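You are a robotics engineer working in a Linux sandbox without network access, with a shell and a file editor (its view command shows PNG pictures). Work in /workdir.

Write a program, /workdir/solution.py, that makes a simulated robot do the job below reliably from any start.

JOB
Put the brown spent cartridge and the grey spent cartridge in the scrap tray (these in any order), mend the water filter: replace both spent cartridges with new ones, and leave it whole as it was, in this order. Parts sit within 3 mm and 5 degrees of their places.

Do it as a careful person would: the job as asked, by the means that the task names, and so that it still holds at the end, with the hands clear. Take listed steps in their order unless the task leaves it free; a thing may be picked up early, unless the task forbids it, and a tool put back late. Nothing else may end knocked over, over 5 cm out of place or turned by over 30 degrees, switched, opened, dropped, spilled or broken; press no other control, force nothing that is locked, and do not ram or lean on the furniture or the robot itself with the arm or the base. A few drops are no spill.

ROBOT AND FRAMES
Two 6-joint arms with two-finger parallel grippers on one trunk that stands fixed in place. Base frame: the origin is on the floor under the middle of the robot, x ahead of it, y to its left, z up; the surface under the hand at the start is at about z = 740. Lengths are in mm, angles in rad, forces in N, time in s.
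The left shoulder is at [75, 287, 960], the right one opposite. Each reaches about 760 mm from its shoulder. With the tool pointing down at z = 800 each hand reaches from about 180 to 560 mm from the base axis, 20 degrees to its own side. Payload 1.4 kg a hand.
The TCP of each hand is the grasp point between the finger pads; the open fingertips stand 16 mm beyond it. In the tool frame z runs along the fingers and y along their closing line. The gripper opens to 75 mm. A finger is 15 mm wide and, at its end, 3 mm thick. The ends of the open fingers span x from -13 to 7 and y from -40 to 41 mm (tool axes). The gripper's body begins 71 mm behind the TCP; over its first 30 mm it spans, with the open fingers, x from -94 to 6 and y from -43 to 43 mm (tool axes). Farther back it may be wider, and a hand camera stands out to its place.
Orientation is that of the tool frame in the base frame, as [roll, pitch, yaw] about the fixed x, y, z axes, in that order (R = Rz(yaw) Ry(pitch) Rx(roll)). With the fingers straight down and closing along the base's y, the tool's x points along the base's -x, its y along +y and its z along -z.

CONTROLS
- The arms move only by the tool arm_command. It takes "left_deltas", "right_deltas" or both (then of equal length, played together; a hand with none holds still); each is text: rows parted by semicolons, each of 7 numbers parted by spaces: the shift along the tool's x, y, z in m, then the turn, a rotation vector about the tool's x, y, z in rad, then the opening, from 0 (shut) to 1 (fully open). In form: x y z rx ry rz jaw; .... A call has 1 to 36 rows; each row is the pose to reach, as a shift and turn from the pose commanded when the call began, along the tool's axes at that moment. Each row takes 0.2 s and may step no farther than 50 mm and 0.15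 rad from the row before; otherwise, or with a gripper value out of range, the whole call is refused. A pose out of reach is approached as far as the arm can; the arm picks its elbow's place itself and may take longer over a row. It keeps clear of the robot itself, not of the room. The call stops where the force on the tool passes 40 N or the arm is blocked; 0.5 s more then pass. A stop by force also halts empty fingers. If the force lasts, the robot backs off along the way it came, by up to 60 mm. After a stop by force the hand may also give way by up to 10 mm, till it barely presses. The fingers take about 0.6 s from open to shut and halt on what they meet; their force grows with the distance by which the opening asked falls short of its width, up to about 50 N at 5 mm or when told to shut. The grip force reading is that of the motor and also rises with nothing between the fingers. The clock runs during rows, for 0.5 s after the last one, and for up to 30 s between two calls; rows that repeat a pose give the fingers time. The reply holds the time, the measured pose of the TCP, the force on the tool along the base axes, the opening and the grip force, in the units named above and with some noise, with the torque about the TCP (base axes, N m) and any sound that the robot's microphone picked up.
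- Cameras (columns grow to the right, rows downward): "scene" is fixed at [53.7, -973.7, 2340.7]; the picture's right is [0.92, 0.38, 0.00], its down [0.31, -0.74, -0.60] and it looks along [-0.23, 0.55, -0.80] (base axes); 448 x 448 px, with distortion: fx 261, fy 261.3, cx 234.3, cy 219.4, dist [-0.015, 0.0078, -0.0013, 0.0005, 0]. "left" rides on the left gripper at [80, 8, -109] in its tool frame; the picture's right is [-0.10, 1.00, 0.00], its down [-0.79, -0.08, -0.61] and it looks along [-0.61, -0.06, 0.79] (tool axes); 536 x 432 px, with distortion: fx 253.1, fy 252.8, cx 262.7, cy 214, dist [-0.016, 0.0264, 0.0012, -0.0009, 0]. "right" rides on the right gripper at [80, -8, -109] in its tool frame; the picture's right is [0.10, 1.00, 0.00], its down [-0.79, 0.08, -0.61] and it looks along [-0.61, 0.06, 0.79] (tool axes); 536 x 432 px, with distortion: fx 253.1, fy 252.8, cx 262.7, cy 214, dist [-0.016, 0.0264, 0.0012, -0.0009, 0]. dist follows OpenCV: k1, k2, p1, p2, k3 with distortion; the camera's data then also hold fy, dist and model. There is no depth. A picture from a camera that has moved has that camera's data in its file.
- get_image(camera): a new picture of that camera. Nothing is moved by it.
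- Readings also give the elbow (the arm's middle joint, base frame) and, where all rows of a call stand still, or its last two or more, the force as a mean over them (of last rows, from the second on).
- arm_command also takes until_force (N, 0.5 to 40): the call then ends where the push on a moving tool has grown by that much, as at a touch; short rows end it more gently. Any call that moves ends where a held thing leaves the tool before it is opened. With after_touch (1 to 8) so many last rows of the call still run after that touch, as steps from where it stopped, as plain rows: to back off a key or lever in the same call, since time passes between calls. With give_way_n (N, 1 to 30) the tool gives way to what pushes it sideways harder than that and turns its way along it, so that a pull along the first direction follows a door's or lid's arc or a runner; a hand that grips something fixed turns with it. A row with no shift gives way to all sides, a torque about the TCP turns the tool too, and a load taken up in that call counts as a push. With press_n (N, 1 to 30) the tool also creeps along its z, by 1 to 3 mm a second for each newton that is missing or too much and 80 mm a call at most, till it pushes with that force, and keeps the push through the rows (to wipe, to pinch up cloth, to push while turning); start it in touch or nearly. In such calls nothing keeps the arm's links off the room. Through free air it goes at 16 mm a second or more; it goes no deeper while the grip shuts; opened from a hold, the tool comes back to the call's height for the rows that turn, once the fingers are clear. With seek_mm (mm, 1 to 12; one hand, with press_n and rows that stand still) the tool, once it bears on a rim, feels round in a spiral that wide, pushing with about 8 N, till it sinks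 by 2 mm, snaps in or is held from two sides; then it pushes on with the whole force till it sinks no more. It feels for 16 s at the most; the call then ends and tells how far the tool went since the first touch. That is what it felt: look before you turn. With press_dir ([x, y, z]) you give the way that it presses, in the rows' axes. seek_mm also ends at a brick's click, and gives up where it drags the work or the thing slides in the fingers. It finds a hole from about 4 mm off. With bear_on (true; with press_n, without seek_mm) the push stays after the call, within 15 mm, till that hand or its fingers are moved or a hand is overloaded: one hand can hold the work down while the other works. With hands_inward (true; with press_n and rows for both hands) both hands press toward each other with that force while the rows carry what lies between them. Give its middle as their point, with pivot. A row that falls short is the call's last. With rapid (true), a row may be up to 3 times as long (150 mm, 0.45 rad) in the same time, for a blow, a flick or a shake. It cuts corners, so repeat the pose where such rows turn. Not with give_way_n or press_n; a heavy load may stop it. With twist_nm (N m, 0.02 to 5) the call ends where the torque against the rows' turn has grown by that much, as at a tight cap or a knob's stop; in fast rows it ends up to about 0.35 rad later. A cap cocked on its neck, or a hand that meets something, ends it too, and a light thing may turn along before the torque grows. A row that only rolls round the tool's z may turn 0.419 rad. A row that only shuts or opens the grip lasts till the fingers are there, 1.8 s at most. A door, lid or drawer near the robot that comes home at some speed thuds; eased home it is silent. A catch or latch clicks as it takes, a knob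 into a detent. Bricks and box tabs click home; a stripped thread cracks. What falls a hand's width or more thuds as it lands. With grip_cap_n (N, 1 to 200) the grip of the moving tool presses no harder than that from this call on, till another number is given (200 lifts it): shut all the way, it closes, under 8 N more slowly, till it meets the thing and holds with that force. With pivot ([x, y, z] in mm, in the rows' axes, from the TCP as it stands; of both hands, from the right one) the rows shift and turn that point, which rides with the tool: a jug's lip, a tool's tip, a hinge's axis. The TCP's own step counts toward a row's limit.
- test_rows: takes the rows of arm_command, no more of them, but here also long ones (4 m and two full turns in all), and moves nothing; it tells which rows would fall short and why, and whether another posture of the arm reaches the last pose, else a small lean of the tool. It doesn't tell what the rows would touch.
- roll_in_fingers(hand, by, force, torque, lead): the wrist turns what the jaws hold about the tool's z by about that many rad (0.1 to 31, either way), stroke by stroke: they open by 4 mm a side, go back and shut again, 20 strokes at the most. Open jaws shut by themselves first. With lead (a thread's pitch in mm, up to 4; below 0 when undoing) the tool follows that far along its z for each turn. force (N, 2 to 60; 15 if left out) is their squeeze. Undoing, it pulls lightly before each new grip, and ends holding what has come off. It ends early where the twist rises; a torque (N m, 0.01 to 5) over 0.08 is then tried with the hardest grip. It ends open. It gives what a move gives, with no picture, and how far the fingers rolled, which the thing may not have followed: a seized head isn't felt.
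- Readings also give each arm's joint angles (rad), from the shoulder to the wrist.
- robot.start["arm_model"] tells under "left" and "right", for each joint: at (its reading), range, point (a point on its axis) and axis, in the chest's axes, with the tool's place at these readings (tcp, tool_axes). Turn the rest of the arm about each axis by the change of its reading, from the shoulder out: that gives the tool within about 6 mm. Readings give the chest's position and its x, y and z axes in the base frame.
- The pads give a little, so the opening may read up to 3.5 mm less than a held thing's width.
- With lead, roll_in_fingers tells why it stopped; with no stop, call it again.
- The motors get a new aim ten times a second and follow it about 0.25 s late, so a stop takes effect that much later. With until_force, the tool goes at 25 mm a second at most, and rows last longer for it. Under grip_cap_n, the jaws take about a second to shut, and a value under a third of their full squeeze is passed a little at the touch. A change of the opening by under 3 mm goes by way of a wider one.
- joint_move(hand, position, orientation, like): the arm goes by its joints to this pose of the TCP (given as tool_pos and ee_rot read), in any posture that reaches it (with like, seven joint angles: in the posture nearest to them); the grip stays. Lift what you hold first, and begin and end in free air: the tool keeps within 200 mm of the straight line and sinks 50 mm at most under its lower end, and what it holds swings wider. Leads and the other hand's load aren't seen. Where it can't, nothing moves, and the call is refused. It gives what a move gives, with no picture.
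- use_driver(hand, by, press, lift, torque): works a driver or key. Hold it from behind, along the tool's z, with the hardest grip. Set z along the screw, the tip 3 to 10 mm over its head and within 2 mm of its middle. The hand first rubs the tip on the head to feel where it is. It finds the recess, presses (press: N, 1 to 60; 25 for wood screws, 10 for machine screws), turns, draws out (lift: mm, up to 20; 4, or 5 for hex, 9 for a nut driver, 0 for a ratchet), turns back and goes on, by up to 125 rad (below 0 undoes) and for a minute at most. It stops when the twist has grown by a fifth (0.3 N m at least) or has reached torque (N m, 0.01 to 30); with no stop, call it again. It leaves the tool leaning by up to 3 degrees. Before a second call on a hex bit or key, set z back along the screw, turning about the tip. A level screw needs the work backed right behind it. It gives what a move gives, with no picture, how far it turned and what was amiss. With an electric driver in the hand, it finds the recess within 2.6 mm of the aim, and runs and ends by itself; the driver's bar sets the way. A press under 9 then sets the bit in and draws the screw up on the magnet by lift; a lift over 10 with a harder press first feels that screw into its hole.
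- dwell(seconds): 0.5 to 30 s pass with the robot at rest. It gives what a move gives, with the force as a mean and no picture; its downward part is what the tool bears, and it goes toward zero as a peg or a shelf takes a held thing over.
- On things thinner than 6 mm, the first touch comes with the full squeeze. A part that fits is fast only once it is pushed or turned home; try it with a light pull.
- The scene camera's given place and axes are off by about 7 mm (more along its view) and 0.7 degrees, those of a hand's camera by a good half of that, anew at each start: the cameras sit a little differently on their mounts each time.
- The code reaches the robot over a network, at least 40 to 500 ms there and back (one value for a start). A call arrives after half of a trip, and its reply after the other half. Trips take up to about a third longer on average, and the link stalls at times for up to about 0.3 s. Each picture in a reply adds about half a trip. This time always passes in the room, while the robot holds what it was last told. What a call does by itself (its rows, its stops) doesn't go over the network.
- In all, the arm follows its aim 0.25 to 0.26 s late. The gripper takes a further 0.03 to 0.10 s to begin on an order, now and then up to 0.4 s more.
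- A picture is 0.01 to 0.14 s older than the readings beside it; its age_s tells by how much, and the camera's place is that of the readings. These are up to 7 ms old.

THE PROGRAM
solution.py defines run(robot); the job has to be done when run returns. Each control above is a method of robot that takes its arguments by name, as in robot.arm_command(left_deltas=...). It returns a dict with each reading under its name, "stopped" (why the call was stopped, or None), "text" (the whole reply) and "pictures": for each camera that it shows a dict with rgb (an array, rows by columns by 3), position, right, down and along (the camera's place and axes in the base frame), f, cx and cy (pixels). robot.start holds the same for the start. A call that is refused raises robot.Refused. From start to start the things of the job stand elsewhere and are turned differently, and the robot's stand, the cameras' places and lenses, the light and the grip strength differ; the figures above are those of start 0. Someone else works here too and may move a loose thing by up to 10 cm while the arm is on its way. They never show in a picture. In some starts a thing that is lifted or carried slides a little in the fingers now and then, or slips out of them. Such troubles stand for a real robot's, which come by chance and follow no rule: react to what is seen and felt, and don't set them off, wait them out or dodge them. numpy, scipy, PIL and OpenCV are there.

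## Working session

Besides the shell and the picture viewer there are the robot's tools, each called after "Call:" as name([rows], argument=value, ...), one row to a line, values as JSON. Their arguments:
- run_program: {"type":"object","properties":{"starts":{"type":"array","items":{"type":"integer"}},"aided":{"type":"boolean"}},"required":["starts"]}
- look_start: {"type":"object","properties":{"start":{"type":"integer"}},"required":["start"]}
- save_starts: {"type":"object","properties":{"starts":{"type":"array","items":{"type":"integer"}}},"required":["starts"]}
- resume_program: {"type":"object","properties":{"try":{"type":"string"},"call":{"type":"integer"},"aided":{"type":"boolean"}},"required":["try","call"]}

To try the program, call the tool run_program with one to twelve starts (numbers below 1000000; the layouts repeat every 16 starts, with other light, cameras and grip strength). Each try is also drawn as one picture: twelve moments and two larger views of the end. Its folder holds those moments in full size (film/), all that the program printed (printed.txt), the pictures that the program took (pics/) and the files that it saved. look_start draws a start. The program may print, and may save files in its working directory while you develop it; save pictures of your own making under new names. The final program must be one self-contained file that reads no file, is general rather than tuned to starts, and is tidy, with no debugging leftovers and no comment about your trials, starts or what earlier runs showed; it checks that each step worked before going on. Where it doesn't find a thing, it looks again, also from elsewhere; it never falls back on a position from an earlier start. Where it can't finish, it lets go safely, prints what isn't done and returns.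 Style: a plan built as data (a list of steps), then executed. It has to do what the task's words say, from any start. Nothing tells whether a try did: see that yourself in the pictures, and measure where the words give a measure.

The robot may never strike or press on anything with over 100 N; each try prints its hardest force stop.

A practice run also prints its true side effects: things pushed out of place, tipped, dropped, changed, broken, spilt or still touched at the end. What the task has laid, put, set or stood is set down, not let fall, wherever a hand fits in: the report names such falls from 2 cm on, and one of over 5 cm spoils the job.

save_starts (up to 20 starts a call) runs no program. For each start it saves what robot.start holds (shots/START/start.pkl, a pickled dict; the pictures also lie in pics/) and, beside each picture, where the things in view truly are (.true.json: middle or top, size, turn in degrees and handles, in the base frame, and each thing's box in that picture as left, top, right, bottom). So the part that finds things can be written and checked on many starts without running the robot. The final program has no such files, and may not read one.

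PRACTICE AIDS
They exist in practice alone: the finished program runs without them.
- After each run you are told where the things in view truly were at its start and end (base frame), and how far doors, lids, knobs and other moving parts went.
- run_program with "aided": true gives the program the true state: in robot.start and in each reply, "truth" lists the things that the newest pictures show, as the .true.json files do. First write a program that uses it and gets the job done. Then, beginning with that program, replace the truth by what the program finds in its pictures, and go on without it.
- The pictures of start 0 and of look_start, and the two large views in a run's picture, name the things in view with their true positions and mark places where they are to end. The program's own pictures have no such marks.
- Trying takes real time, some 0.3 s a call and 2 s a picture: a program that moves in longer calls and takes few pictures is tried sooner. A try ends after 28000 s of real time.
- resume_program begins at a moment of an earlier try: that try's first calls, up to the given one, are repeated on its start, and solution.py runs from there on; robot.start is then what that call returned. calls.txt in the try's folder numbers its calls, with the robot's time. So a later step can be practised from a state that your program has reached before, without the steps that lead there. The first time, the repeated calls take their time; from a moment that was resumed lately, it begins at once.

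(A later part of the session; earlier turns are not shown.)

```bash
cd /workdir; cat src/p5_world.py
```

```text
# ---------------------------------------------------------------- what is where

THINGS = {"jug": JUG, "lid": LID, "tray": TRAY, "sheet": SHEET,
          "front spent cartridge": SPENT_CARTRIDGE, "rear spent cartridge": SPENT_CARTRIDGE,
          "first new cartridge": NEW_CARTRIDGE, "second new cartridge": NEW_CARTRIDGE}
CARTRIDGES = (NEW_CARTRIDGE, SPENT_CARTRIDGE)
# How far off a pose may be, along and about the thing's own axes.
LOOSE = np.array([30, 30, 0.7, 0.004, 0.004, 0.3])
SEATED = np.array([0.5, 0.5, 0.4, 0.004, 0.004, 0.004])
IN_NOTCH = np.array([0.5, 0.5, 0.4, 0.01, 0.01, 0.05])
SET_DOWN = np.array([4, 4, 0.7, 0.004, 0.004, 0.1])
NUDGED = np.array([1.5, 1.5, 0, 0, 0, 0.01])
HANDLED = np.array([4, 4, 4, 0.08, 0.08, 0.12])
# The same along and about the axes of the tool that holds it.
GRIPPED = np.array([3, 3, 3, 0.015, 0.08, 0.015])
SLID = np.array([2, 0.2, 2, 0.002, 0.04, 0.002])
SEARCH_RADIUS = 140.0
ON_ITS_SIDE = shift(z=24) @ turn(Y, 1.48)   # a cartridge, with its x axis downward


def attitudes(shape):
    """The ways in which a part may be turned after a fall."""
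    if shape is LID:
        leans, way, spin = np.radians(lattice([5, 25, 45, 65], range(0, 360, 30),
                                              range(0, 360, 10))).T
    else:
        leans, way, spin = np.radians(np.vstack([
            lattice([0], [0], range(0, 360, 10)),
            lattice([20, 40, 60], range(0, 360, 24), range(0, 360, 30)),
            lattice([85, 110], range(0, 360, 15), range(0, 360, 30))])).T
    return turn(Z, way) @ turn(Y, leans) @ turn(Z, spin)


class Thing:
    def __init__(self, name, shape, slot):
        self.name, self.shape, self.slot = name, shape, slot
        self.support = None     # the jug or arm that carries it; None for the table
        self.local = None       # its pose in the frame of that support; None if unknown
        self.oriented = False   # whether it is certain which way it is turned
        self.home = False       # whether it has been pressed home in its seat
        self.refusals = 0       # how often it would not go into its seat

    def pose(self, change=UNCHANGED):
        local = self.local @ twist(change[self.slot])
        return local if self.support is None else self.support.pose(change) @ local

    def centre(self):
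        return (self.pose() @ [0, 0, self.shape.centre, 1])[:3]

    def top(self):
        return max(apply(self.pose(), piece.corners)[:, 2].max()
                   for piece in self.shape.pieces.values())

    @property
    def held(self):
        return isinstance(self.support, Arm)

    @property
    def lying(self):
        return self.shape in CARTRIDGES and bool(lean(self.pose()) > 0.9)

    def roll(self):
        """The direction round its own axis that points downward, or away from the hand."""
        x, y = self.grip()[:2, 2] if self.held else -self.pose()[2, :2]
        return np.arctan2(y, x)

    def grips(self):
        """The ways in which the thing can be taken as it now stands or lies."""
        grips = list(self.shape.grips) if self.oriented else []
        return grips + grips_on_body(self.roll()) if self.lying else grips

    def grip(self):
        """The tool that holds the thing, in the thing's frame."""
        return inv(self.pose()) @ self.support.tool()

    @property
    def base(self):
        """What moves when this thing is pushed."""
        return self.support if isinstance(self.support, Thing) else self


class World:
    """The poses of the things and the errors of the arms, in one Kalman filter."""

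    def __init__(self, robot):
        self.arms = [Arm(robot, name, 14 * n + np.arange(14)) for n, name in enumerate(SIDES)]
        self.things = {name: Thing(name, shape, 28 + 6 * n + np.arange(6))
                       for n, (name, shape) in enumerate(THINGS.items())}
        self.jug, self.lid, self.tray, self.sheet, *self.cartridges = self.things.values()
        self.covariance = np.zeros((len(UNCHANGED), len(UNCHANGED)))
        self.random = np.random.default_rng(0)
        self.table_edges = None     # rows of outward normal (x, y) and offset
        for arm in self.arms:
            self.loosen(arm, ERROR_SPREAD)
        self.put(self.lid, self.jug, LID_SEAT, SEATED)
        self.lid.home = True
        for cartridge, socket in zip(self.cartridges, SOCKETS):
            self.put(cartridge, self.jug, socket, IN_NOTCH)
            cartridge.oriented = True

    def known(self, without=()):
        return [thing for thing in self.things.values()
                if thing.base.local is not None and thing not in without]

    def other(self, arm):
        return self.arms[1 - self.arms.index(arm)]

    def load(self, arm):
        return next((thing for thing in self.things.values() if thing.support is arm), None)

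    def boxes(self, without=()):
        return [(pose @ frame, half) for thing in self.known(without) for pose in [thing.pose()]
                for frame, half in thing.shape.boxes]

    def obstacles(self, arm, without=()):
        """All that is in an arm's way: the things that it doesn't hold, and the other arm."""
        return self.boxes(without=[self.load(arm), *without]) + self.other(arm).boxes()

    def put(self, thing, support, local, spread):
        thing.support, thing.local = support, local
        self.covariance[thing.slot] = self.covariance[:, thing.slot] = 0
        self.loosen(thing, spread)

    def lose(self, thing):
        self.put(thing, None, None, 0)
        thing.oriented = False

    def hold(self, thing, arm, pose):
        """A thing is in the fingers at about this pose. Held by its flats, it is set square."""
        held = inv(arm.tool()) @ pose
        if arm.opening < 22 and abs(held[Y, Y]) > 0.85:
            held = twist(np.r_[0, 0, 0, np.cross(held[:3, Y], [0, np.sign(held[Y, Y]), 0])]) @ held
        self.put(thing, arm, inv(arm.mount()) @ held, 0)
        self.let_slide(thing, GRIPPED)

    def let_slide(self, thing, spread):
        grip = thing.grip()
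        slope = jacobian(lambda step: untwist(grip @ twist(step) @ inv(grip)), 6) * spread
        self.covariance[np.ix_(thing.slot, thing.slot)] += slope @ slope.T

    def loosen(self, item, spread):
        self.covariance[item.slot, item.slot] += np.square(spread)

    def expect(self, model, items):
        """The pose that a model gives, its derivative and its covariance."""
        expected = model(UNCHANGED)
        involved = np.eye(len(UNCHANGED))[np.concatenate([item.slot for item in set(items)])]
        slope = jacobian(lambda step: untwist(inv(expected) @ model(step @ involved)),
                         len(involved)) @ involved
        noise = np.repeat([0.2 + 0.003 * norm(expected[:3, 3]), 0.005], 3)
        return expected, slope, slope @ self.covariance @ slope.T + np.diag(noise ** 2)

    def correct(self, fit, expected, slope, spread):
        difference, weight = fit.weigh(expected, spread)
        gain = self.covariance @ slope.T @ weight
        change = gain @ difference
        self.covariance -= gain @ slope @ self.covariance
        self.covariance = (self.covariance + self.covariance.T) / 2
        for arm in self.arms:
            arm.errors += change[arm.slot]
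        for thing in self.known():
            thing.local = thing.local @ twist(change[thing.slot])

    def observe_fingers(self, view):
        """Learn how the camera sits on its hand from where it shows the fingers."""
        trace = finger_outline(view.opening)
        expected, slope, spread = self.expect(lambda change: inv(view.arm.mount(change)),
                                              [view.arm])
        guesses = expected @ shift(*lattice(*[np.arange(-14, 15, 1.4)] * 3).T)
        pixels, normals = outline_pixels(view, guesses, *trace[:2])
        shade = brightness(view.rgb)
        step = sample(shade, pixels + 2 * normals) - sample(shade, pixels - 2 * normals)
        guess = guesses[np.clip(step, -0.5, 0.5).sum(1).argmax()]
        fit = fit_outline(view, lambda pose: trace, view.frame_mask(), guess, spread, (4, 3, 2))
        if fit.agrees(expected, spread):
            self.correct(fit, expected, slope, spread)

    def mask(self, view, thing):
        """1 where neither the gripper nor anything of the thing's own colour is in view."""
        mask, camera = view.open_mask(), inv(view.camera())
        for other in self.known(without=[thing]):
            hulls = []
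            if other.shape.colour == thing.shape.colour or other.support is view.arm:
                hulls = [piece.corners for piece in other.shape.pieces.values()]
            elif other is self.jug and thing.shape.colour == "blue":
                hulls = [JUG_HANDLE]
            pose = camera @ other.pose()
            for hull in hulls:
                if apply(pose, hull)[:, 2].mean() > 30:
                    paint(mask, view.project(apply(pose, hull)), 0, margin=3)
        return mask

    def tracer(self, view, thing):
        """A function that gives the thing's outline, less what other things hide."""
        camera, boxes = view.camera(), self.boxes(without=[thing, self.load(view.arm)])
        if self.load(self.other(view.arm)):
            boxes += self.other(view.arm).boxes()
        sunk = thing.support is self.jug and thing.local[2, 3] < 60
        shown = {name: piece for name, piece in thing.shape.pieces.items()
                 if not (sunk and name in ("body", "rib"))}

        def trace(pose):
            points, tangents, pieces = outline(shown, pose)
            keep = in_sight(camera[:3, 3], apply(camera @ pose, points), boxes)
            return points[keep], tangents[keep], pieces[keep]

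        return trace

    def candidates(self, views, thing, yaws, floor, around=None):
        """Level poses at which the views suggest the thing, the likeliest first."""
        shape, maps = thing.shape, {}
        masks = [self.mask(view, thing) for view in views]
        images = [view.evidence(shape.colour) * mask for view, mask in zip(views, masks)]
        for height in np.unique(shape.stencil[:, 2]):
            votes, voters = (sum(view.from_above(layer, floor + height)
                                 for view, layer in zip(views, layers))
                             for layers in (images, masks))
            maps[height] = votes / (voters + 1)
        scores, best_yaws = match_stencil(shape.stencil, maps, yaws)
        if around is not None:
            scores[norm(MAP_POINTS[..., :2] - around[:2], axis=-1) > SEARCH_RADIUS] = -1
        while scores.max() > 0.05:
            cell = np.unravel_index(scores.argmax(), scores.shape)
            yield shift(*MAP_POINTS[cell][:2], floor) @ turn(Z, best_yaws[cell])
            scores[norm(MAP_POINTS - MAP_POINTS[cell], axis=-1) < 60] = -1

    def guesses(self, view, thing, mask):
        """Poses worth trying for a thing that isn't quite where it was expected."""
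        pose, camera = thing.pose(), view.camera()
        if thing.support is view.arm:
            drop, swing = lattice([0, -7], [-0.4, -0.2, 0, 0.2, 0.4]).T
            return list(shift(z=drop) @ view.arm.tool() @ turn(Y, swing) @ inv(thing.grip()))
        yaws = [0] if thing.shape in CARTRIDGES else heading(pose) + np.arange(-0.6, 0.61, 0.06)
        found = list(islice(self.candidates([view], thing, yaws, pose[2, 3], pose[:3, 3]), 1))
        if found and thing.shape in CARTRIDGES:
            turned = inv(camera) @ found[0] @ turn(Z, np.radians(np.arange(0, 360, 8)))
            scores, turned = match_silhouettes(view, mask, thing.shape, turned, 8)
            found = [camera @ turned[scores.argmax()]]
        return found + [pose @ turn(Z, np.pi) for pose in found if thing.shape.marks]

    def observe(self, view, thing, search=False):
        """Learn from how a view shows a thing. Returns whether it does show it."""
        def expectation():
            return self.expect(lambda change: inv(view.camera(change)) @ thing.pose(change),
                               [view.arm, thing, thing.support or thing])

        def oriented(fit):
            close = thing.shape not in CARTRIDGES or norm(fit.pose[:3, 3]) < 340
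            return not thing.shape.marks or close and any(map(fit.shows, thing.shape.marks))

        mask, trace = self.mask(view, thing), self.tracer(view, thing)
        expected, slope, spread = expectation()
        fits = [fit_outline(view, trace, mask, expected, spread, (10, 5, 3, 2))]
        fits = [fit for fit in fits if fit.agrees(expected, spread)]
        if search and not (fits and (thing.oriented or oriented(fits[0]))):
            wide = np.diag(np.minimum(np.diag(spread), 400) + LOOSE ** 2 + HANDLED ** 2 / 4)
            for guess in inv(view.camera()) @ np.reshape(self.guesses(view, thing, mask),
                                                         (-1, 4, 4)):
                fit = fit_outline(view, trace, mask, guess, wide, (10, 5, 3, 2))
                fits += [fit] * bool(fit.agrees(guess, wide))
        if not fits:
            return False
        fit = max(fits, key=lambda fit: (oriented(fit), fit.merit))
        if thing.shape in CARTRIDGES and not oriented(fit):
            fit.ignore_spin(expected)
        if not fit.agrees(expected, spread):
            self.relocate(thing, view.camera() @ fit.pose)
            expected, slope, spread = expectation()
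            if not fit.agrees(expected, spread):
                return False
        thing.oriented |= oriented(fit)
        self.correct(fit, expected, slope, spread)
        return True

    def take_in(self, view, wanted=None):
        """Learn from all that a view shows. Returns the things that it shows."""
        inside = [thing for thing in self.cartridges if thing.support is self.jug]
        covered = [self.jug, *inside] if self.lid.support is self.jug else []
        shown = []
        for thing in self.known(without=[self.sheet, *covered]):
            in_hand = thing.support is view.arm
            standing = thing not in inside and not thing.held and lean(thing.pose()) < 0.1
            search = in_hand or standing and (thing is wanted or view.share(thing) > 0.8)
            if (in_hand or view.clarity(thing) > 0) and self.observe(view, thing, search):
                shown.append(thing)
        return shown

    def relocate(self, thing, seen):
        """Forget where a thing was: it has been moved to about this pose."""
        if thing.held:
            self.hold(thing, thing.support, seen)
            return
        old, new = thing.centre(), seen @ [0, 0, thing.shape.centre, 1]
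        motion = shift(*new[:2]) @ turn(Z, heading(seen @ inv(thing.pose()))) @ shift(*-old[:2])
        self.put(thing.base, None, motion @ thing.base.local, LOOSE)
        thing.oriented = False

    def find(self, views, thing):
        """Look for a thing that stands anywhere on the table. Returns whether it was found."""
        seat = np.eye(4) if thing.base is thing else thing.local
        yaws = [0] if thing.shape in CARTRIDGES else np.radians(np.arange(0, 360, 5))
        before, thing.base.local, thing.oriented = thing.base.local, None, False
        if thing is self.jug:   # its rim looks the same either way round
            yaws = yaws[np.cos(yaws - heading(before)) > 0]
        for pose in list(islice(self.candidates(views, thing, yaws, TABLE + seat[2, 3]), 6)):
            if distance_to(self.boxes(), pose[:3, 3] + [0, 0, 30]) < 10 and thing is not self.tray:
                continue
            self.put(thing.base, None, pose @ inv(seat), LOOSE)
            views = sorted(views, key=lambda view: -view.clarity(thing))
            if sum(self.observe(view, thing, search=True)
                   for view in views if view.clarity(thing) > 0) >= 2:
                return True
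            thing.base.local = None
        self.put(thing.base, None, before, LOOSE)
        return False

    def patches(self, views, thing):
        """Points over the table at which the views agree on a thing's colour, the best first."""
        boxes = self.boxes(without=[thing]) + TRUNK
        grid = np.array([MAP_POINTS + [0, 0, TABLE + z] for z in range(15, 180, 20)])
        votes, voters = np.zeros((2, *grid.shape[:3]))
        possible = (self.inland(grid[..., :2]) > 0) & (
            (grid[..., 2] < TABLE + 80) | (distance_to(boxes[:len(JUG.boxes)], grid) < 70))
        for view in views:
            mask = self.mask(view, thing)
            colour = cv2.dilate(view.evidence(thing.shape.colour) * mask, CROSS, iterations=3)
            vote, voter = (np.array([view.at(image, layer) for layer in grid])
                           for image in (np.maximum(colour, -0.3), mask))
            shown = possible & (voter > 0)
            shown[shown] = in_sight(view.camera()[:3, 3], grid[shown], boxes)
            votes, voters = votes + shown * vote, voters + shown * voter
        scores = ndimage.gaussian_filter(np.maximum(votes - 0.7, 0) / (voters + 1), (0, 2, 2))
        while scores.max() > 0.02:
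            best = grid[np.unravel_index(scores.argmax(), scores.shape)]
            yield best
            scores[norm(grid - best, axis=-1) < 70] = 0

    def tumbled_poses(self, views, thing):
        """Poses near the thing's present one, any way up, that the views suggest."""
        shape, cameras = thing.shape, np.array([view.camera() for view in views])
        poses = shift(*thing.centre()) @ attitudes(shape) @ shift(z=-shape.centre)
        scores, shifted = zip(*(
            match_silhouettes(view, self.mask(view, thing), shape, inv(view.camera()) @ poses, 24)
            for view in views))
        scores = np.sum(scores, axis=0)
        middles = (cameras[:, None] @ shifted @ [0, 0, shape.centre, 1])[..., :3]
        lengthwise = poses[:, :3, X if shape is LID else Z]
        for _ in range(14):
            best = scores.argmax()
            scores[norm(lengthwise - lengthwise[best], axis=1) < 0.35] = -np.inf
            middle = crossing(cameras[:, :3, 3], middles[:, best])
            yield shift(*middle - thing.centre()) @ poses[best]

    def fit_views(self, views, thing, pose):
        """Fit a thing's outline to several views at once. Returns the merit and the pose."""
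        noise = np.diag((HANDLED / 3) ** 2)
        for spread in (25 * noise, 4 * noise, noise):
            merit, information, pull = 0, inv(spread), np.zeros(6)
            for view in views:
                expected = inv(view.camera()) @ pose
                fit = fit_outline(view, self.tracer(view, thing), self.mask(view, thing),
                                  expected, spread, (6, 3, 2))
                difference, weight = fit.weigh(expected, noise)
                if fit.agrees(expected, spread):
                    merit, information = merit + fit.merit, information + weight
                    pull += weight @ difference
            pose = pose @ twist(np.linalg.solve(information, pull))
        return merit, pose

    def make_out(self, views, thing):
        """Make out how a thing lies near where it is supposed. Returns whether it is there."""
        def best_of(poses):
            return max((self.fit_views(views, thing, pose) for pose in poses), key=itemgetter(0))

        _, pose = best_of(self.tumbled_poses(views, thing))
        merit, pose = best_of(pose @ turn(Z, np.arange(12) * np.pi / 6))
        self.put(thing, None, pose, HANDLED)
        if (np.abs(apply(inv(self.jug.pose()), thing.centre()[None])) < [113, 58, 250]).all():
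            self.put(thing, self.jug, inv(self.jug.pose()) @ pose, HANDLED)
        if merit < 70 or sum(self.observe(view, thing) for view in views) < 2:
            self.lose(thing)
        return thing.local is not None

    def map_table(self, views):
        """Find the table's front and ends as straight steps in brightness beyond the things."""
        slopes, counts, boxes = 0, 0, self.boxes() + TRUNK
        for view in views:
            shown = ((view.from_above(view.open_mask(), TABLE) > 0.99)
                     & in_sight(view.camera()[:3, 3], MAP_POINTS + [0, 0, TABLE], boxes))
            shown = ndimage.binary_erosion(shown, iterations=4)[..., None]
            slopes += shown * np.dstack(np.gradient(view.from_above(brightness(view.rgb), TABLE)))
            counts += shown
        feet = np.array([thing.pose()[:2, 3] for thing in self.known()])
        used = (counts[..., 0] > 0) & (depth_inside(feet, MAP_POINTS[..., :2]) > -450)
        points, slopes = MAP_POINTS[used][:, :2], slopes[used] / counts[used]
        _, back, _, foot = self.sheet.pose()[:2].T
        front = x, y, _ = straight_edge(points, slopes, feet, -back, 0.3)
        ends = [straight_edge(points, slopes, feet, np.array(end), 0.03)
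                for end in ((y, -x), (-y, x))]
        self.table_edges = np.array([front, *ends, (*back, back @ foot + 100)])

    def inland(self, points):
        """How far points (x, y) lie from the table's edge; negative beyond it."""
        return (self.table_edges[:, 2] - points @ self.table_edges[:, :2].T).min(-1)
```

```bash
cd /workdir; cat src/p6_planning.py src/p8_plan.py
```

```text
# ---------------------------------------------------------------- choosing grips, places and ways

TABLE_TOP = box((-2000, 2000), (-2000, 2000), (0, TABLE))
FARTHEST_GRIP = 680.0   # from the foot of an arm
STOPOVER_COST = 12.0


@dataclass
class Goal:
    """The poses at which a thing may be left, in the frame of a landmark or else of the base."""
    landmark: Thing
    local: np.ndarray
    costs: np.ndarray

    def poses(self):
        return self.local if self.landmark is None else self.landmark.pose() @ self.local


def shortfall(value, enough):
    """0 where the value is enough, rising to 1 where it is zero."""
    return np.clip(1 - value / enough, 0, 1)


def headroom(thing, landmark):
    """How far a thing has to go straight up to come free."""
    if landmark is None or landmark.shape is not JUG:
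        return 50.0
    return 45.0 if thing.shape is LID else 120.0


def clearance(boxes, arm, joints, balls):
    """The least gap between the furniture or the boxes and an arm with these balls at its tool."""
    elbow, wrist, tool = arm_frames(arm.side, joints)
    forearm = np.linspace(elbow[..., :3, 3], wrist[..., :3, 3], 4, axis=-2)
    centres = np.concatenate([apply(tool, balls[:, :3]), forearm], axis=-2)
    radii = np.r_[balls[:, 3], np.full(4, 42)]
    return (distance_to(boxes + TRUNK + [TABLE_TOP], centres) - radii).min(-1)


def strain(world, arm, thing, grips, goal, more_boxes=()):
    """The cost of having a thing at each pose of a goal (rows) in each grip (columns)."""
    lifts = shift(z=np.array([0, headroom(thing, goal.landmark)]))[:, None]
    boxes, poses = [*world.boxes(without=[thing]), *more_boxes], lifts @ goal.poses()
    costs = np.full((len(goal.local), len(grips)), np.inf)
    for cost, grip in zip(costs.T, grips):
        joints = solve_joints(arm.side, poses @ grip.tool)
        leeway = arm.leeway(joints).min(0)
        able = leeway > 0
        if able.any():
            joints, leeway = joints[:, able], leeway[able]
            gap = clearance(boxes, arm, joints[0], gripper_balls(grip.opening))
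            bend = joints[..., 2].min(0) - JOINTS_LOW[2]
            cost[able] = (np.interp(gap, [-7, 2, 3, 15], [60, 25, 4.8, 0], left=np.inf)
                          + 4 * shortfall(leeway, 0.15) + 3 * shortfall(bend, 0.5))
    return costs + goal.costs[:, None]


def table_spots(world, thing, attitude=np.eye(4)):
    """Free places for a thing on the table; the best have room all round and are in easy reach."""
    boxes, balls = world.boxes(without=[thing]) + TRUNK, thing.shape.balls
    room = np.minimum(*(distance_to(boxes, MAP_POINTS + [0, 0, TABLE + z]) for z in (20, 60)))
    places = MAP_POINTS[::5, ::5][room[::5, ::5] > 45]
    x, y, _ = places[world.inland(places[:, :2]) > 50].T
    poses = shift(x, y, TABLE)[:, None] @ turn(Z, np.arange(16) * np.pi / 8) @ attitude
    poses = poses.reshape(-1, 4, 4)
    centres = apply(poses, balls[:, :3])[..., :2]
    cells = (centres - MAP_POINTS[0, 0, :2]) / CELL
    gap = (ndimage.map_coordinates(room, cells.T, order=1).T - balls[:, 3]).min(1)
    inland = (world.inland(centres) - balls[:, 3]).min(1) + 15
    spare = FARTHEST_GRIP - norm(np.abs(poses[:, :2, 3]) - ARM_BASE[:2], axis=1)
    costs = 8 * shortfall(gap, 60) + 6 * shortfall(inland, 60) + 10 * shortfall(spare, 140)
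    free = (gap > 12) & (inland > 0)
    return Goal(None, poses[free], costs[free])


def tray_spots(world, thing):
    """Free places for a cartridge in the tray; the first one has to leave a place within reach."""
    places = lattice([-35, 35], [-52, -18, 18, 52], [TRAY_FLOOR])
    local = shift(*places.T)[:, None] @ turn(Z, np.arange(24) * np.pi / 12)
    middles = apply(world.tray.pose(), places + [0, 0, 50])

    def spots(boxes, costs=0.0):
        gap = distance_to(boxes, middles) - 28
        costs = np.where(gap > 0, costs + 3 * shortfall(gap, 30), np.inf)
        free = costs < np.inf
        return Goal(world.tray, local[free].reshape(-1, 4, 4), np.repeat(costs[free], 24))

    boxes, onward = world.boxes(without=[thing, world.tray]), np.zeros(len(places))
    if (distance_to(boxes, middles) > 0).all():
        grips = [grip for grip in thing.shape.grips if grip.width < 15]
        for index, pose in enumerate(world.tray.pose() @ local[:, 0]):
            taken = [(pose @ frame, half) for frame, half in thing.shape.boxes]
            onward[index] = min(strain(world, arm, thing, grips, spots(taken), taken).min(initial=30)
                                for arm in world.arms)
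    return spots(boxes, onward - onward.min())


def best_hold(world, thing, goal):
    """The cheapest way to take a thing straight to a goal: cost, arm, grip."""
    best, grips = (np.inf, None, None), thing.grips()
    here = Goal(thing.support, thing.local[None], np.zeros(1))
    for arm in world.arms:
        taking = strain(world, arm, thing, grips, here)[0] + [grip.cost for grip in grips]
        for index in np.argsort(taking):
            if taking[index] + goal.costs.min(initial=np.inf) < best[0]:
                cost = taking[index] + strain(world, arm, thing, [grips[index]], goal).min()
                if cost < best[0]:
                    best = cost, arm, grips[index]
    return best


def best_place(world, thing, goal):
    """The cheapest pose of a goal for a thing as it sits in the hand: cost, landmark, pose."""
    arm = thing.support
    costs = strain(world, arm, thing, [Grip(thing.grip(), arm.opening, 0)], goal)[:, 0]
    if not np.isfinite(costs).any():
        return np.inf, None, None
    return costs.min(), goal.landmark, goal.local[costs.argmin()]


def stopovers(world, thing, goal, grips, attitude=np.eye(4)):
    """Places on the table from which one of these grips can take a thing on to a goal."""
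    spots, few = table_spots(world, thing, attitude), np.argsort(goal.costs)[:300]
    goal = Goal(goal.landmark, goal.local[few], goal.costs[few])
    onward = np.full(len(spots.local), np.inf)
    for arm in world.arms:
        leaving = strain(world, arm, thing, grips, goal).min(0, initial=np.inf)
        leaving += [grip.cost for grip in grips]
        for index in np.argsort(leaving)[:6]:
            taking = strain(world, arm, thing, [grips[index]], spots)[:, 0]
            onward = np.minimum(onward, taking + leaving[index])
    able = onward < np.inf
    return Goal(None, spots.local[able], onward[able] + STOPOVER_COST)


def choose(best, world, thing, goal, bearable):
    """The best hold or place on the way to a goal.

    If the straight way costs more than is bearable, the thing may first be stood on the table.
    A cartridge that can't even be stood up is first laid down in a handier direction.
    """
    options = [(np.inf,)]
    if thing.oriented or goal.landmark is not world.jug:
        options.append(best(world, thing, goal))
    if not options[-1][0] < bearable:
        goal = stopovers(world, thing, goal, thing.shape.grips)
        options.append(best(world, thing, goal))
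    if thing.shape in CARTRIDGES and all(option[0] > 3 * STOPOVER_COST for option in options):
        roll = thing.roll()
        goal = stopovers(world, thing, goal, grips_on_body(roll), ON_ITS_SIDE @ turn(Z, -roll))
        options.append(best(world, thing, goal))
    cost, *choice = min(options, key=itemgetter(0))
    if cost == np.inf:
        raise Trouble(f"no hand can take the {thing.name} there")
    return choice


def viewpoint(world, arms, thing, distance, used):
    """Arm and joints for a look at a thing, away from the camera places already used, or None."""
    yaw, tilt, scale = lattice(np.radians(np.arange(-180, 180, 20)),
                               np.radians(np.arange(-10, 61, 10)), [0.85, 1, 1.2]).T
    centre, options = thing.centre(), []
    yaw, tilt = yaw + world.random.uniform(0, 0.35), tilt + world.random.uniform(-0.08, 0.08)
    tools = (shift(*centre) @ turn(Z, yaw) @ turn(Y, np.pi - tilt)
             @ shift(0.26 * scale * distance - 80, 0, 109 - 0.97 * scale * distance))
    points = apply(thing.pose(), thing.shape.face)
    points = points[world.random.choice(len(points), 16)]
    for arm in arms:
        joints, eyes = solve_joints(arm.side, tools), (tools @ arm.mount())[:, :3, 3]
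        boxes = world.obstacles(arm, without=[thing])
        hidden = 1 - np.mean([in_sight(point, eyes, boxes) for point in points], axis=0)
        able = ((arm.leeway(joints) > 0.02) & (hidden < 0.8)
                & (clearance(world.obstacles(arm), arm, joints, laden(world, arm)) > 40))
        cost = (norm(joints - arm.joints(), axis=1) + 3 * np.abs(scale - 1) + 12 * hidden
                + 3 * np.abs(tilt - 0.1) + 0.5 * norm(joints[:, 4:], axis=1))
        for eye in used:
            cost += 8 * shortfall(norm(eyes - eye, axis=1), 0.6 * distance)
        cost[~able] = np.inf
        options.append((cost.min(), arm, joints[cost.argmin()]))
    cost, arm, joints = min(options, key=itemgetter(0))
    return (arm, joints) if cost < np.inf else None


def laden(world, arm):
    """The gripper and its load as balls in the tool frame."""
    balls, load = gripper_balls(arm.opening), world.load(arm)
    if load is None:
        return balls
    centres = apply(inv(arm.tool()) @ load.pose(), load.shape.balls[:, :3])
    return np.vstack([balls, np.c_[centres, load.shape.balls[:, 3]]])


def route(world, arm, goal):
    """Joint angles through which an arm gets to the given ones, well clear of everything."""
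    boxes, balls = world.obstacles(arm), laden(world, arm)
    ends = np.array([arm.joints(), goal])
    end_gaps, end_points = clearance(boxes, arm, ends, balls), tool_pose(arm.side, ends)[:, :3, 3]

    def clear(joints):
        away = norm(tool_pose(arm.side, joints)[:, None, :3, 3] - end_points, axis=2)
        wanted = np.minimum((end_gaps - 2 + 0.2 * away).min(1), 30)
        return clearance(boxes, arm, joints, balls) > wanted

    random = world.random
    raised = shift(z=np.arange(25, 200, 25.0))[:, None] @ tool_pose(arm.side, ends)
    between = ends[0] + (ends[1] - ends[0]) * random.uniform(-0.1, 1.1, (400, 1))
    stops = np.vstack([solve_joints(arm.side, raised.reshape(-1, 4, 4)),
                       between + random.normal(0, [0.2, 0.25, 0.25, 0.25, 0.1, 0.1], (400, 6))])
    stops = np.vstack([ends, stops[(arm.leeway(stops) > 0) & clear(stops)][:90]])
    marks = apply(tool_pose(arm.side, stops), 100 * np.eye(3)).reshape(len(stops), -1)
    marks = np.c_[marks, 200 * stops]
    lengths, checked = norm(marks[:, None] - marks, axis=2) + 30, set()
    while True:
        total, following = dijkstra(lengths, indices=1, return_predecessors=True)
        if total[0] == np.inf:
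            raise Trouble(f"the {arm.name} arm has no clear way")
        path = [0]
        while path[-1] != 1:
            path.append(following[path[-1]])
        for leg in set(zip(path, path[1:])) - checked:
            if not clear(np.linspace(*stops[list(leg)], int(lengths[leg] / 25) + 2)).all():
                lengths[leg] = lengths[leg[::-1]] = 0
                break
            checked.add(leg)
        else:
            return stops[path[1:]]
# ---------------------------------------------------------------- the job

# A seat holds a part that is level and all the way down; sideways, the jug may have been nudged.
SEAT_TOLERANCE = np.array([9, 9, 4, 0.08, 0.08, 0.1])


@dataclass
class Step:
    text: str
    thing: str
    spots: callable     # (world, thing) -> the Goal
    done: callable      # (world, thing) -> whether the thing is as the step wants it


def on_table(world, thing):
    return thing.pose()[2, 3] < TABLE + 12 and lean(thing.pose()) < 0.1


def in_tray(world, thing):
    x, y, z = (inv(world.tray.pose()) @ thing.pose() @ [0, 0, 40, 1])[:3]
    return abs(x) < 50 and abs(y) < 70 and z < 55


def seating(text, name, seat):
    """The step that puts a part at its own place in the jug."""
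    def spots(world, thing):
        return Goal(world.jug, seat[None], np.zeros(1))

    def done(world, thing):
        middle = shift(z=thing.shape.centre)
        offset = untwist(inv(world.jug.pose() @ seat @ middle) @ thing.pose() @ middle)
        return thing.home and (np.abs(offset) < SEAT_TOLERANCE).all()

    return Step(text, name, spots, done)


def build_plan():
    return [
        Step("take the lid off", "lid", table_spots, on_table),
        Step("scrap the front spent cartridge", "front spent cartridge", tray_spots, in_tray),
        Step("scrap the rear spent cartridge", "rear spent cartridge", tray_spots, in_tray),
        seating("seat a new cartridge in the front socket", "first new cartridge", SOCKETS[0]),
        seating("seat a new cartridge in the rear socket", "second new cartridge", SOCKETS[1]),
        seating("click the lid on", "lid", LID_SEAT),
    ]


def run(robot):
    worker, steps = Worker(robot), build_plan()
    try:
        worker.get_ready()
        worker.find_everything()
        while steps:
            step = steps[0]
            worker.bring(worker.world.things[step.thing], step.spots, step.done)
            print(f"Done: {steps.pop(0).text}")
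    except Trouble as trouble:
        print(f"Giving up: {trouble}")
    finally:
        worker.stand_back()
        for step in steps:
            print(f"Not done: {step.text}")
```

```bash
cd /workdir; cat src/p7_skills.py
```

```text
# ---------------------------------------------------------------- what the robot can do

PARKED = np.array([0.8, -0.3, 1.7, 1.3, 0, 0])
# Swing and wrist pitch of the left arm as it looks over the table; the right one mirrors it.
SURVEY = ((0.35, 1.44), (-0.3, 1.44), (-0.95, 1.44), (-0.7, 1.25), (0.0, 1.25))
SURVEY_SHIFTS = ((0, 0), (0.25, 0.2), (-0.2, 0.3))     # of swing and shoulder
NOTCH_SEARCH = 0.035 * np.array([0, 1, -1, -2, 2, 3, -3, -4, 4])
ATTEMPTS = 16
ERROR_DRIFT = np.repeat([0.0007, 0], [6, 8])


@dataclass
class Stroke:
    """One move in working a part into its seat; all in the seat's axes."""
    offset: tuple = (0, 0, 0)
    dip: tuple = (0, 0)         # of the part's x and y axes
    force: tuple = (0, 0, 0)
    at: tuple = (0, 0, 0)       # the point of the part that bears
    wiggle: float = 0.0

    def pose(self, side):
        return (shift(*np.multiply(self.offset, [1, side, 1])) @ turn(Y, self.dip[0])
                @ turn(X, -side * self.dip[1]))


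# The lid fits more closely than the arm can aim. So one corner is dipped into the jug and slid
# into the jug's corner; the walls then guide the lid as it is laid flat and pressed.
LID_POISED = Stroke((-5, -4, 20), (0.05, 0.07))
LID_STROKES = (
    Stroke((-5, -4, 7), (0.05, 0.07), (0, 0, -3), (100, 45, 0)),
    Stroke((-5, 0, 7), (0.05, 0.07), (0, 4, -3), (100, 45, 0)),
    Stroke((-5, 0, 5), (0.05, 0), (0, 3.5, -5), (100, 0, 0)),
    Stroke((0, 0, 5), (0.05, 0), (6, 0, -5), (100, 0, 0)),
    Stroke(force=(6, 0, -8), at=(10, 0, 0), wiggle=0.04),
    Stroke(force=(0, 0, -17), at=(10, 0, 0)),
)


class Worker:
    def __init__(self, robot):
        self.world = World(robot)
        self.parked = set()
        self.just_seen = []
        self.troubled = False
        self.survey_shifts = cycle(SURVEY_SHIFTS)
        for arm in self.world.arms:
            self.world.observe_fingers(View(arm, robot.start["pictures"][arm.name]))

    # Moving

    def park(self, arm):
        if arm not in self.parked:
            arm.trim = np.zeros(6)
            arm.follow(route(self.world, arm, PARKED * [arm.side, 1, 1, 1, 1, 1]), rest=0)
            self.parked.add(arm)

    def travel(self, arm, joints):
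        """Take an arm to these joint angles; the other one makes room unless it is busy."""
        other = self.world.other(arm)
        if self.world.load(other) is None:
            self.park(other)
        self.parked.discard(arm)
        arm.trim = np.zeros(6)
        arm.follow(route(self.world, arm, joints))
        self.world.loosen(arm, ERROR_DRIFT)

    def settle(self, arm, tool, point=(0, 0, 0), within=1.5):
        """Glide to a pose, and correct the aim till a point of the tool frame is in place."""
        arm.glide(tool)
        for _ in range(4):
            if norm(arm.miss(tool, point) * [1, 1, 0.6]) > within:
                arm.learn_lag(tool)
                arm.glide(tool)

    def get_ready(self):
        """Raise both hands over anything on the table and turn them out of each other's way."""
        for arm in self.world.arms:
            if arm.tool()[2, 3] < TABLE + 250:
                arm.rise(TABLE + 270 - arm.tool()[2, 3])
            self.park(arm)

    # Looking

    def free_arms(self):
        return [arm for arm in self.world.arms if self.world.load(arm) is None]

    def survey(self):
        """Pictures of the whole table from the free hands, from other places each time."""
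        views, (aside, forward) = [], next(self.survey_shifts)
        middle = (np.abs(MAP_POINTS[..., :2] - [500, 0]) < [180, 250]).all(-1)
        for arm in self.free_arms():
            arm.set_opening(0)
            colours = []
            for swing, pitch in SURVEY:
                self.travel(arm, np.array([arm.side * (swing + aside), forward - 0.13,
                                           1.57 - forward, pitch, 0, 0]))
                view = arm.view()
                shown = middle & (view.from_above(view.open_mask(), TABLE) > 0.99)
                colours.append([view.from_above(channel, TABLE)[shown]
                                for channel in cv2.split(view.rgb)])
                views.append(view)
            arm.table_colour = table_colour(np.hstack(colours).T)
        return views

    def find_everything(self):
        world = self.world
        missing = [world.lid, world.tray, world.sheet, *world.cartridges[2:]]
        for _ in SURVEY_SHIFTS:
            views = self.survey()
            missing = [thing for thing in missing if not world.find(views, thing)]
            if not missing:
                world.map_table(views)
                return
        raise Trouble(f"the {missing[0].name} is nowhere to be seen")

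    def look(self, arm, wanted=None):
        """Take a picture and learn from it. Returns the things that it shows."""
        self.just_seen = self.world.take_in(arm.view(), wanted)
        return self.just_seen

    def look_round(self, thing, scales):
        """Take free hands to one viewpoint after another, and yield the arm each time."""
        arms, used = self.free_arms(), []
        distance = 230 if thing.shape in CARTRIDGES else 300 if len(arms) == 2 else 400
        for scale in scales:
            choice = viewpoint(self.world, arms, thing, scale * distance, used)
            if choice is not None:
                self.travel(*choice)
                used.append(choice[0].pose()[:3, 3])
                yield choice[0]
            for arm in set(self.world.arms) - set(arms):
                self.park(arm)

    def sure_of(self, thing):
        """Whether the last picture tells how to take a thing. The jug tells it for a spent one."""
        witness = thing.base if thing.shape is SPENT_CARTRIDGE else thing
        return bool({thing, witness} & set(self.just_seen)) and (thing.oriented or thing.lying)

    def locate(self, thing):
        """Look at a thing, from more sides if need be, till its pose is certain."""
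        if thing.local is not None:
            for arm in self.look_round(thing, (1, 1, 1.4, 1, 1.7, 1)):
                self.look(arm, thing)
                if self.sure_of(thing):
                    return
        self.search(thing)
        raise Trouble(f"the {thing.name} had to be searched for")

    def search(self, thing):
        """Look all over the table for a thing that has fallen or been moved."""
        world, views = self.world, self.survey()
        if not thing.shape.grips or thing is world.lid and thing.home:
            if world.find(views, thing):
                return
        else:
            world.lose(thing)
            for point in list(islice(world.patches(views, thing), 4)):
                world.put(thing, None, shift(*point) @ shift(z=-thing.shape.centre), HANDLED)
                close = [arm.view() for arm in self.look_round(thing, (1.1, 1.1, 1.1, 1.3))]
                if len(close) >= 2 and world.make_out(close, thing):
                    return
            world.lose(thing)
        raise Trouble(f"the {thing.name} is nowhere to be seen")

    # Handling

    def pick(self, thing, arm, grip):
        """Grip a thing and lift it clear."""
        world, lift, planned = self.world, headroom(thing, thing.support), thing.pose()

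        def check_unmoved():
            if not near(thing.pose(), planned, 15, 0.25):
                raise Trouble(f"the {thing.name} has moved")

        def approach():
            check_unmoved()
            arm.set_opening(grip.opening)
            self.travel(arm, solve_joints(arm.side, shift(z=min(lift, 50)) @ planned @ grip.tool))
            return self.look(arm)

        if not {thing, thing.base} & set(approach()):
            self.locate(thing)
            approach()
        check_unmoved()
        self.settle(arm, shift(z=24) @ thing.pose() @ grip.tool)
        self.look(arm)
        check_unmoved()
        self.settle(arm, thing.pose() @ grip.tool)
        arm.set_opening(0)
        if abs(arm.opening - grip.width) > 10:
            thing.oriented = False
            self.let_go(arm, thing, grip.opening)
            raise Trouble(f"the fingers missed the {thing.name}")
        thing.home = False
        world.loosen(thing.base, NUDGED)
        world.hold(thing, arm, thing.pose())
        arm.rise(lift)
        self.check_hold(thing)

    def check_hold(self, thing):
        """See how the thing now sits in the fingers. Returns all that the picture shows."""
        if thing.support.empty:
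            raise Trouble(f"the {thing.name} has slipped out")
        self.world.let_slide(thing, SLID)
        return self.look(thing.support)

    def let_go(self, arm, thing, opening):
        arm.set_opening(min(opening, FULL_OPENING))
        arm.rise(thing.top() + 42 - arm.tool()[2, 3])

    def place(self, thing, landmark, local):
        """Set the held thing down at a pose in the landmark's frame and let go."""
        world, arm, above = self.world, thing.support, shift(z=headroom(thing, landmark))
        planned = target = local if landmark is None else landmark.pose() @ local
        self.travel(arm, solve_joints(arm.side, above @ planned @ thing.grip()))
        if landmark not in self.check_hold(thing) + [None]:
            self.locate(landmark)
        if landmark is not None:
            target = landmark.pose() @ local
        if not near(target, planned, 12, 0.1):
            raise Trouble(f"the {landmark.name} has moved")
        if arm in self.parked:
            self.travel(arm, solve_joints(arm.side, above @ target @ thing.grip()))
            self.check_hold(thing)
        if landmark is world.jug:
            self.seat(thing, local)
        else:
            self.carry(thing, shift(z=12) @ target, within=2.5)
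            arm.glide(shift(z=-4) @ target @ thing.grip(), stride=5)
            world.put(thing, None, target, HANDLED if thing.lying else SET_DOWN)
        self.let_go(arm, thing, arm.opening + 30)
        self.look(arm)

    def carry(self, thing, pose, within):
        self.settle(thing.support, pose @ thing.grip(), inv(thing.grip())[:3, 3], within)

    def stroke(self, thing, seat, stroke, side=1):
        seat, mirror = self.world.jug.pose() @ seat, np.array([1, side, 1])
        thing.support.press(seat @ stroke.pose(side) @ thing.grip(),
                            seat[:3, :3] @ (mirror * stroke.force),
                            apply(inv(thing.grip()), mirror * [stroke.at])[0], stroke.wiggle)

    def seat(self, thing, seat):
        """Work the held thing into its seat in the jug, or else draw it back."""
        world, arm = self.world, thing.support
        thing.home = (self.click_on if thing is world.lid else self.insert)(thing, seat)
        world.loosen(world.jug, NUDGED if thing.home else 3 * NUDGED)
        if not thing.home:
            thing.refusals += 1
            thing.oriented = thing.refusals % 4 > 0     # in doubt, it is set down and taken anew
            top = (world.jug.pose() @ seat)[2, 3] + headroom(thing, world.jug)
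            arm.rise(top - thing.pose()[2, 3])
            raise Trouble(f"the {thing.name} did not go home")
        arm.glide(shift(z=-1) @ arm.tool())
        world.put(thing, world.jug, inv(world.jug.pose()) @ thing.pose(), HANDLED)

    def insert(self, cartridge, socket):
        """Lower a cartridge, turn it till its rib finds the notch and press it down.

        Returns whether it went in.
        """
        def sinks(seat, height):
            goal = jug.pose() @ seat @ shift(z=height)
            cartridge.support.glide(goal @ cartridge.grip(), stride=5)
            return (inv(goal) @ cartridge.pose())[2, 3] < 12

        jug = self.world.jug
        self.carry(cartridge, jug.pose() @ socket @ shift(z=80), within=2.5)
        self.check_hold(cartridge)
        self.carry(cartridge, jug.pose() @ socket @ shift(z=63), within=1.2)
        if sinks(socket, 34):
            for seat in socket @ turn(Z, NOTCH_SEARCH):
                if sinks(seat, 9) and sinks(seat, -2):
                    self.stroke(cartridge, seat, Stroke(force=(0, 0, -12)))
                    return True
        return False

    def click_on(self, lid, seat):
        """Work the lid into the jug and press it down. Returns whether it clicked."""
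        side, lid.support.heard = (-1) ** lid.refusals, ""
        self.carry(lid, self.world.jug.pose() @ seat @ LID_POISED.pose(side), within=1.5)
        for stroke in LID_STROKES:
            self.stroke(lid, seat, stroke, side)
        return any(sound in lid.support.heard for sound in ("snap", "click"))

    def recover(self):
        """After a trouble: note what has slipped out, and lift the hands out of tight places."""
        world, self.just_seen = self.world, []
        for arm in world.arms:
            if world.load(arm) is not None:
                arm.rest()
                if arm.empty:
                    world.lose(world.load(arm))
            if clearance(world.obstacles(arm), arm, arm.joints(), laden(world, arm)) < 10:
                arm.rise(50)

    def bring(self, thing, spots, done):
        """Move a thing to one of spots(world, thing), till done(world, thing) is seen to hold."""
        world = self.world
        for _ in range(ATTEMPTS):
            try:
                if self.troubled:
                    self.recover()
                    self.troubled = False
                if not thing.held:
                    if not self.sure_of(thing):
                        self.locate(thing)
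                    if done(world, thing):
                        return
                    goal = spots(world, thing)
                    self.pick(thing, *choose(best_hold, world, thing, goal, STOPOVER_COST))
                goal = spots(world, thing)
                self.place(thing, *choose(best_place, world, thing, goal, 2 * STOPOVER_COST))
            except Trouble as trouble:
                print(f"Trouble: {trouble}")
                self.troubled = True
        raise Trouble(f"{ATTEMPTS} attempts with the {thing.name} were in vain")

    def stand_back(self):
        """Set down whatever is still held, and take both hands clear."""
        world = self.world
        with suppress(Trouble):
            self.recover()
        for arm in world.arms:
            thing = world.load(arm)
            with suppress(Trouble):
                if thing is not None:
                    goal = table_spots(world, thing)
                    self.place(thing, *choose(best_place, world, thing, goal, np.inf))
            with suppress(Trouble):
                if world.load(arm) is not None:
                    arm.sink()
                    world.put(thing, None, thing.pose(), HANDLED)
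                    self.let_go(arm, thing, FULL_OPENING)
        for arm in world.arms:
            with suppress(Trouble):
                self.park(arm)
```

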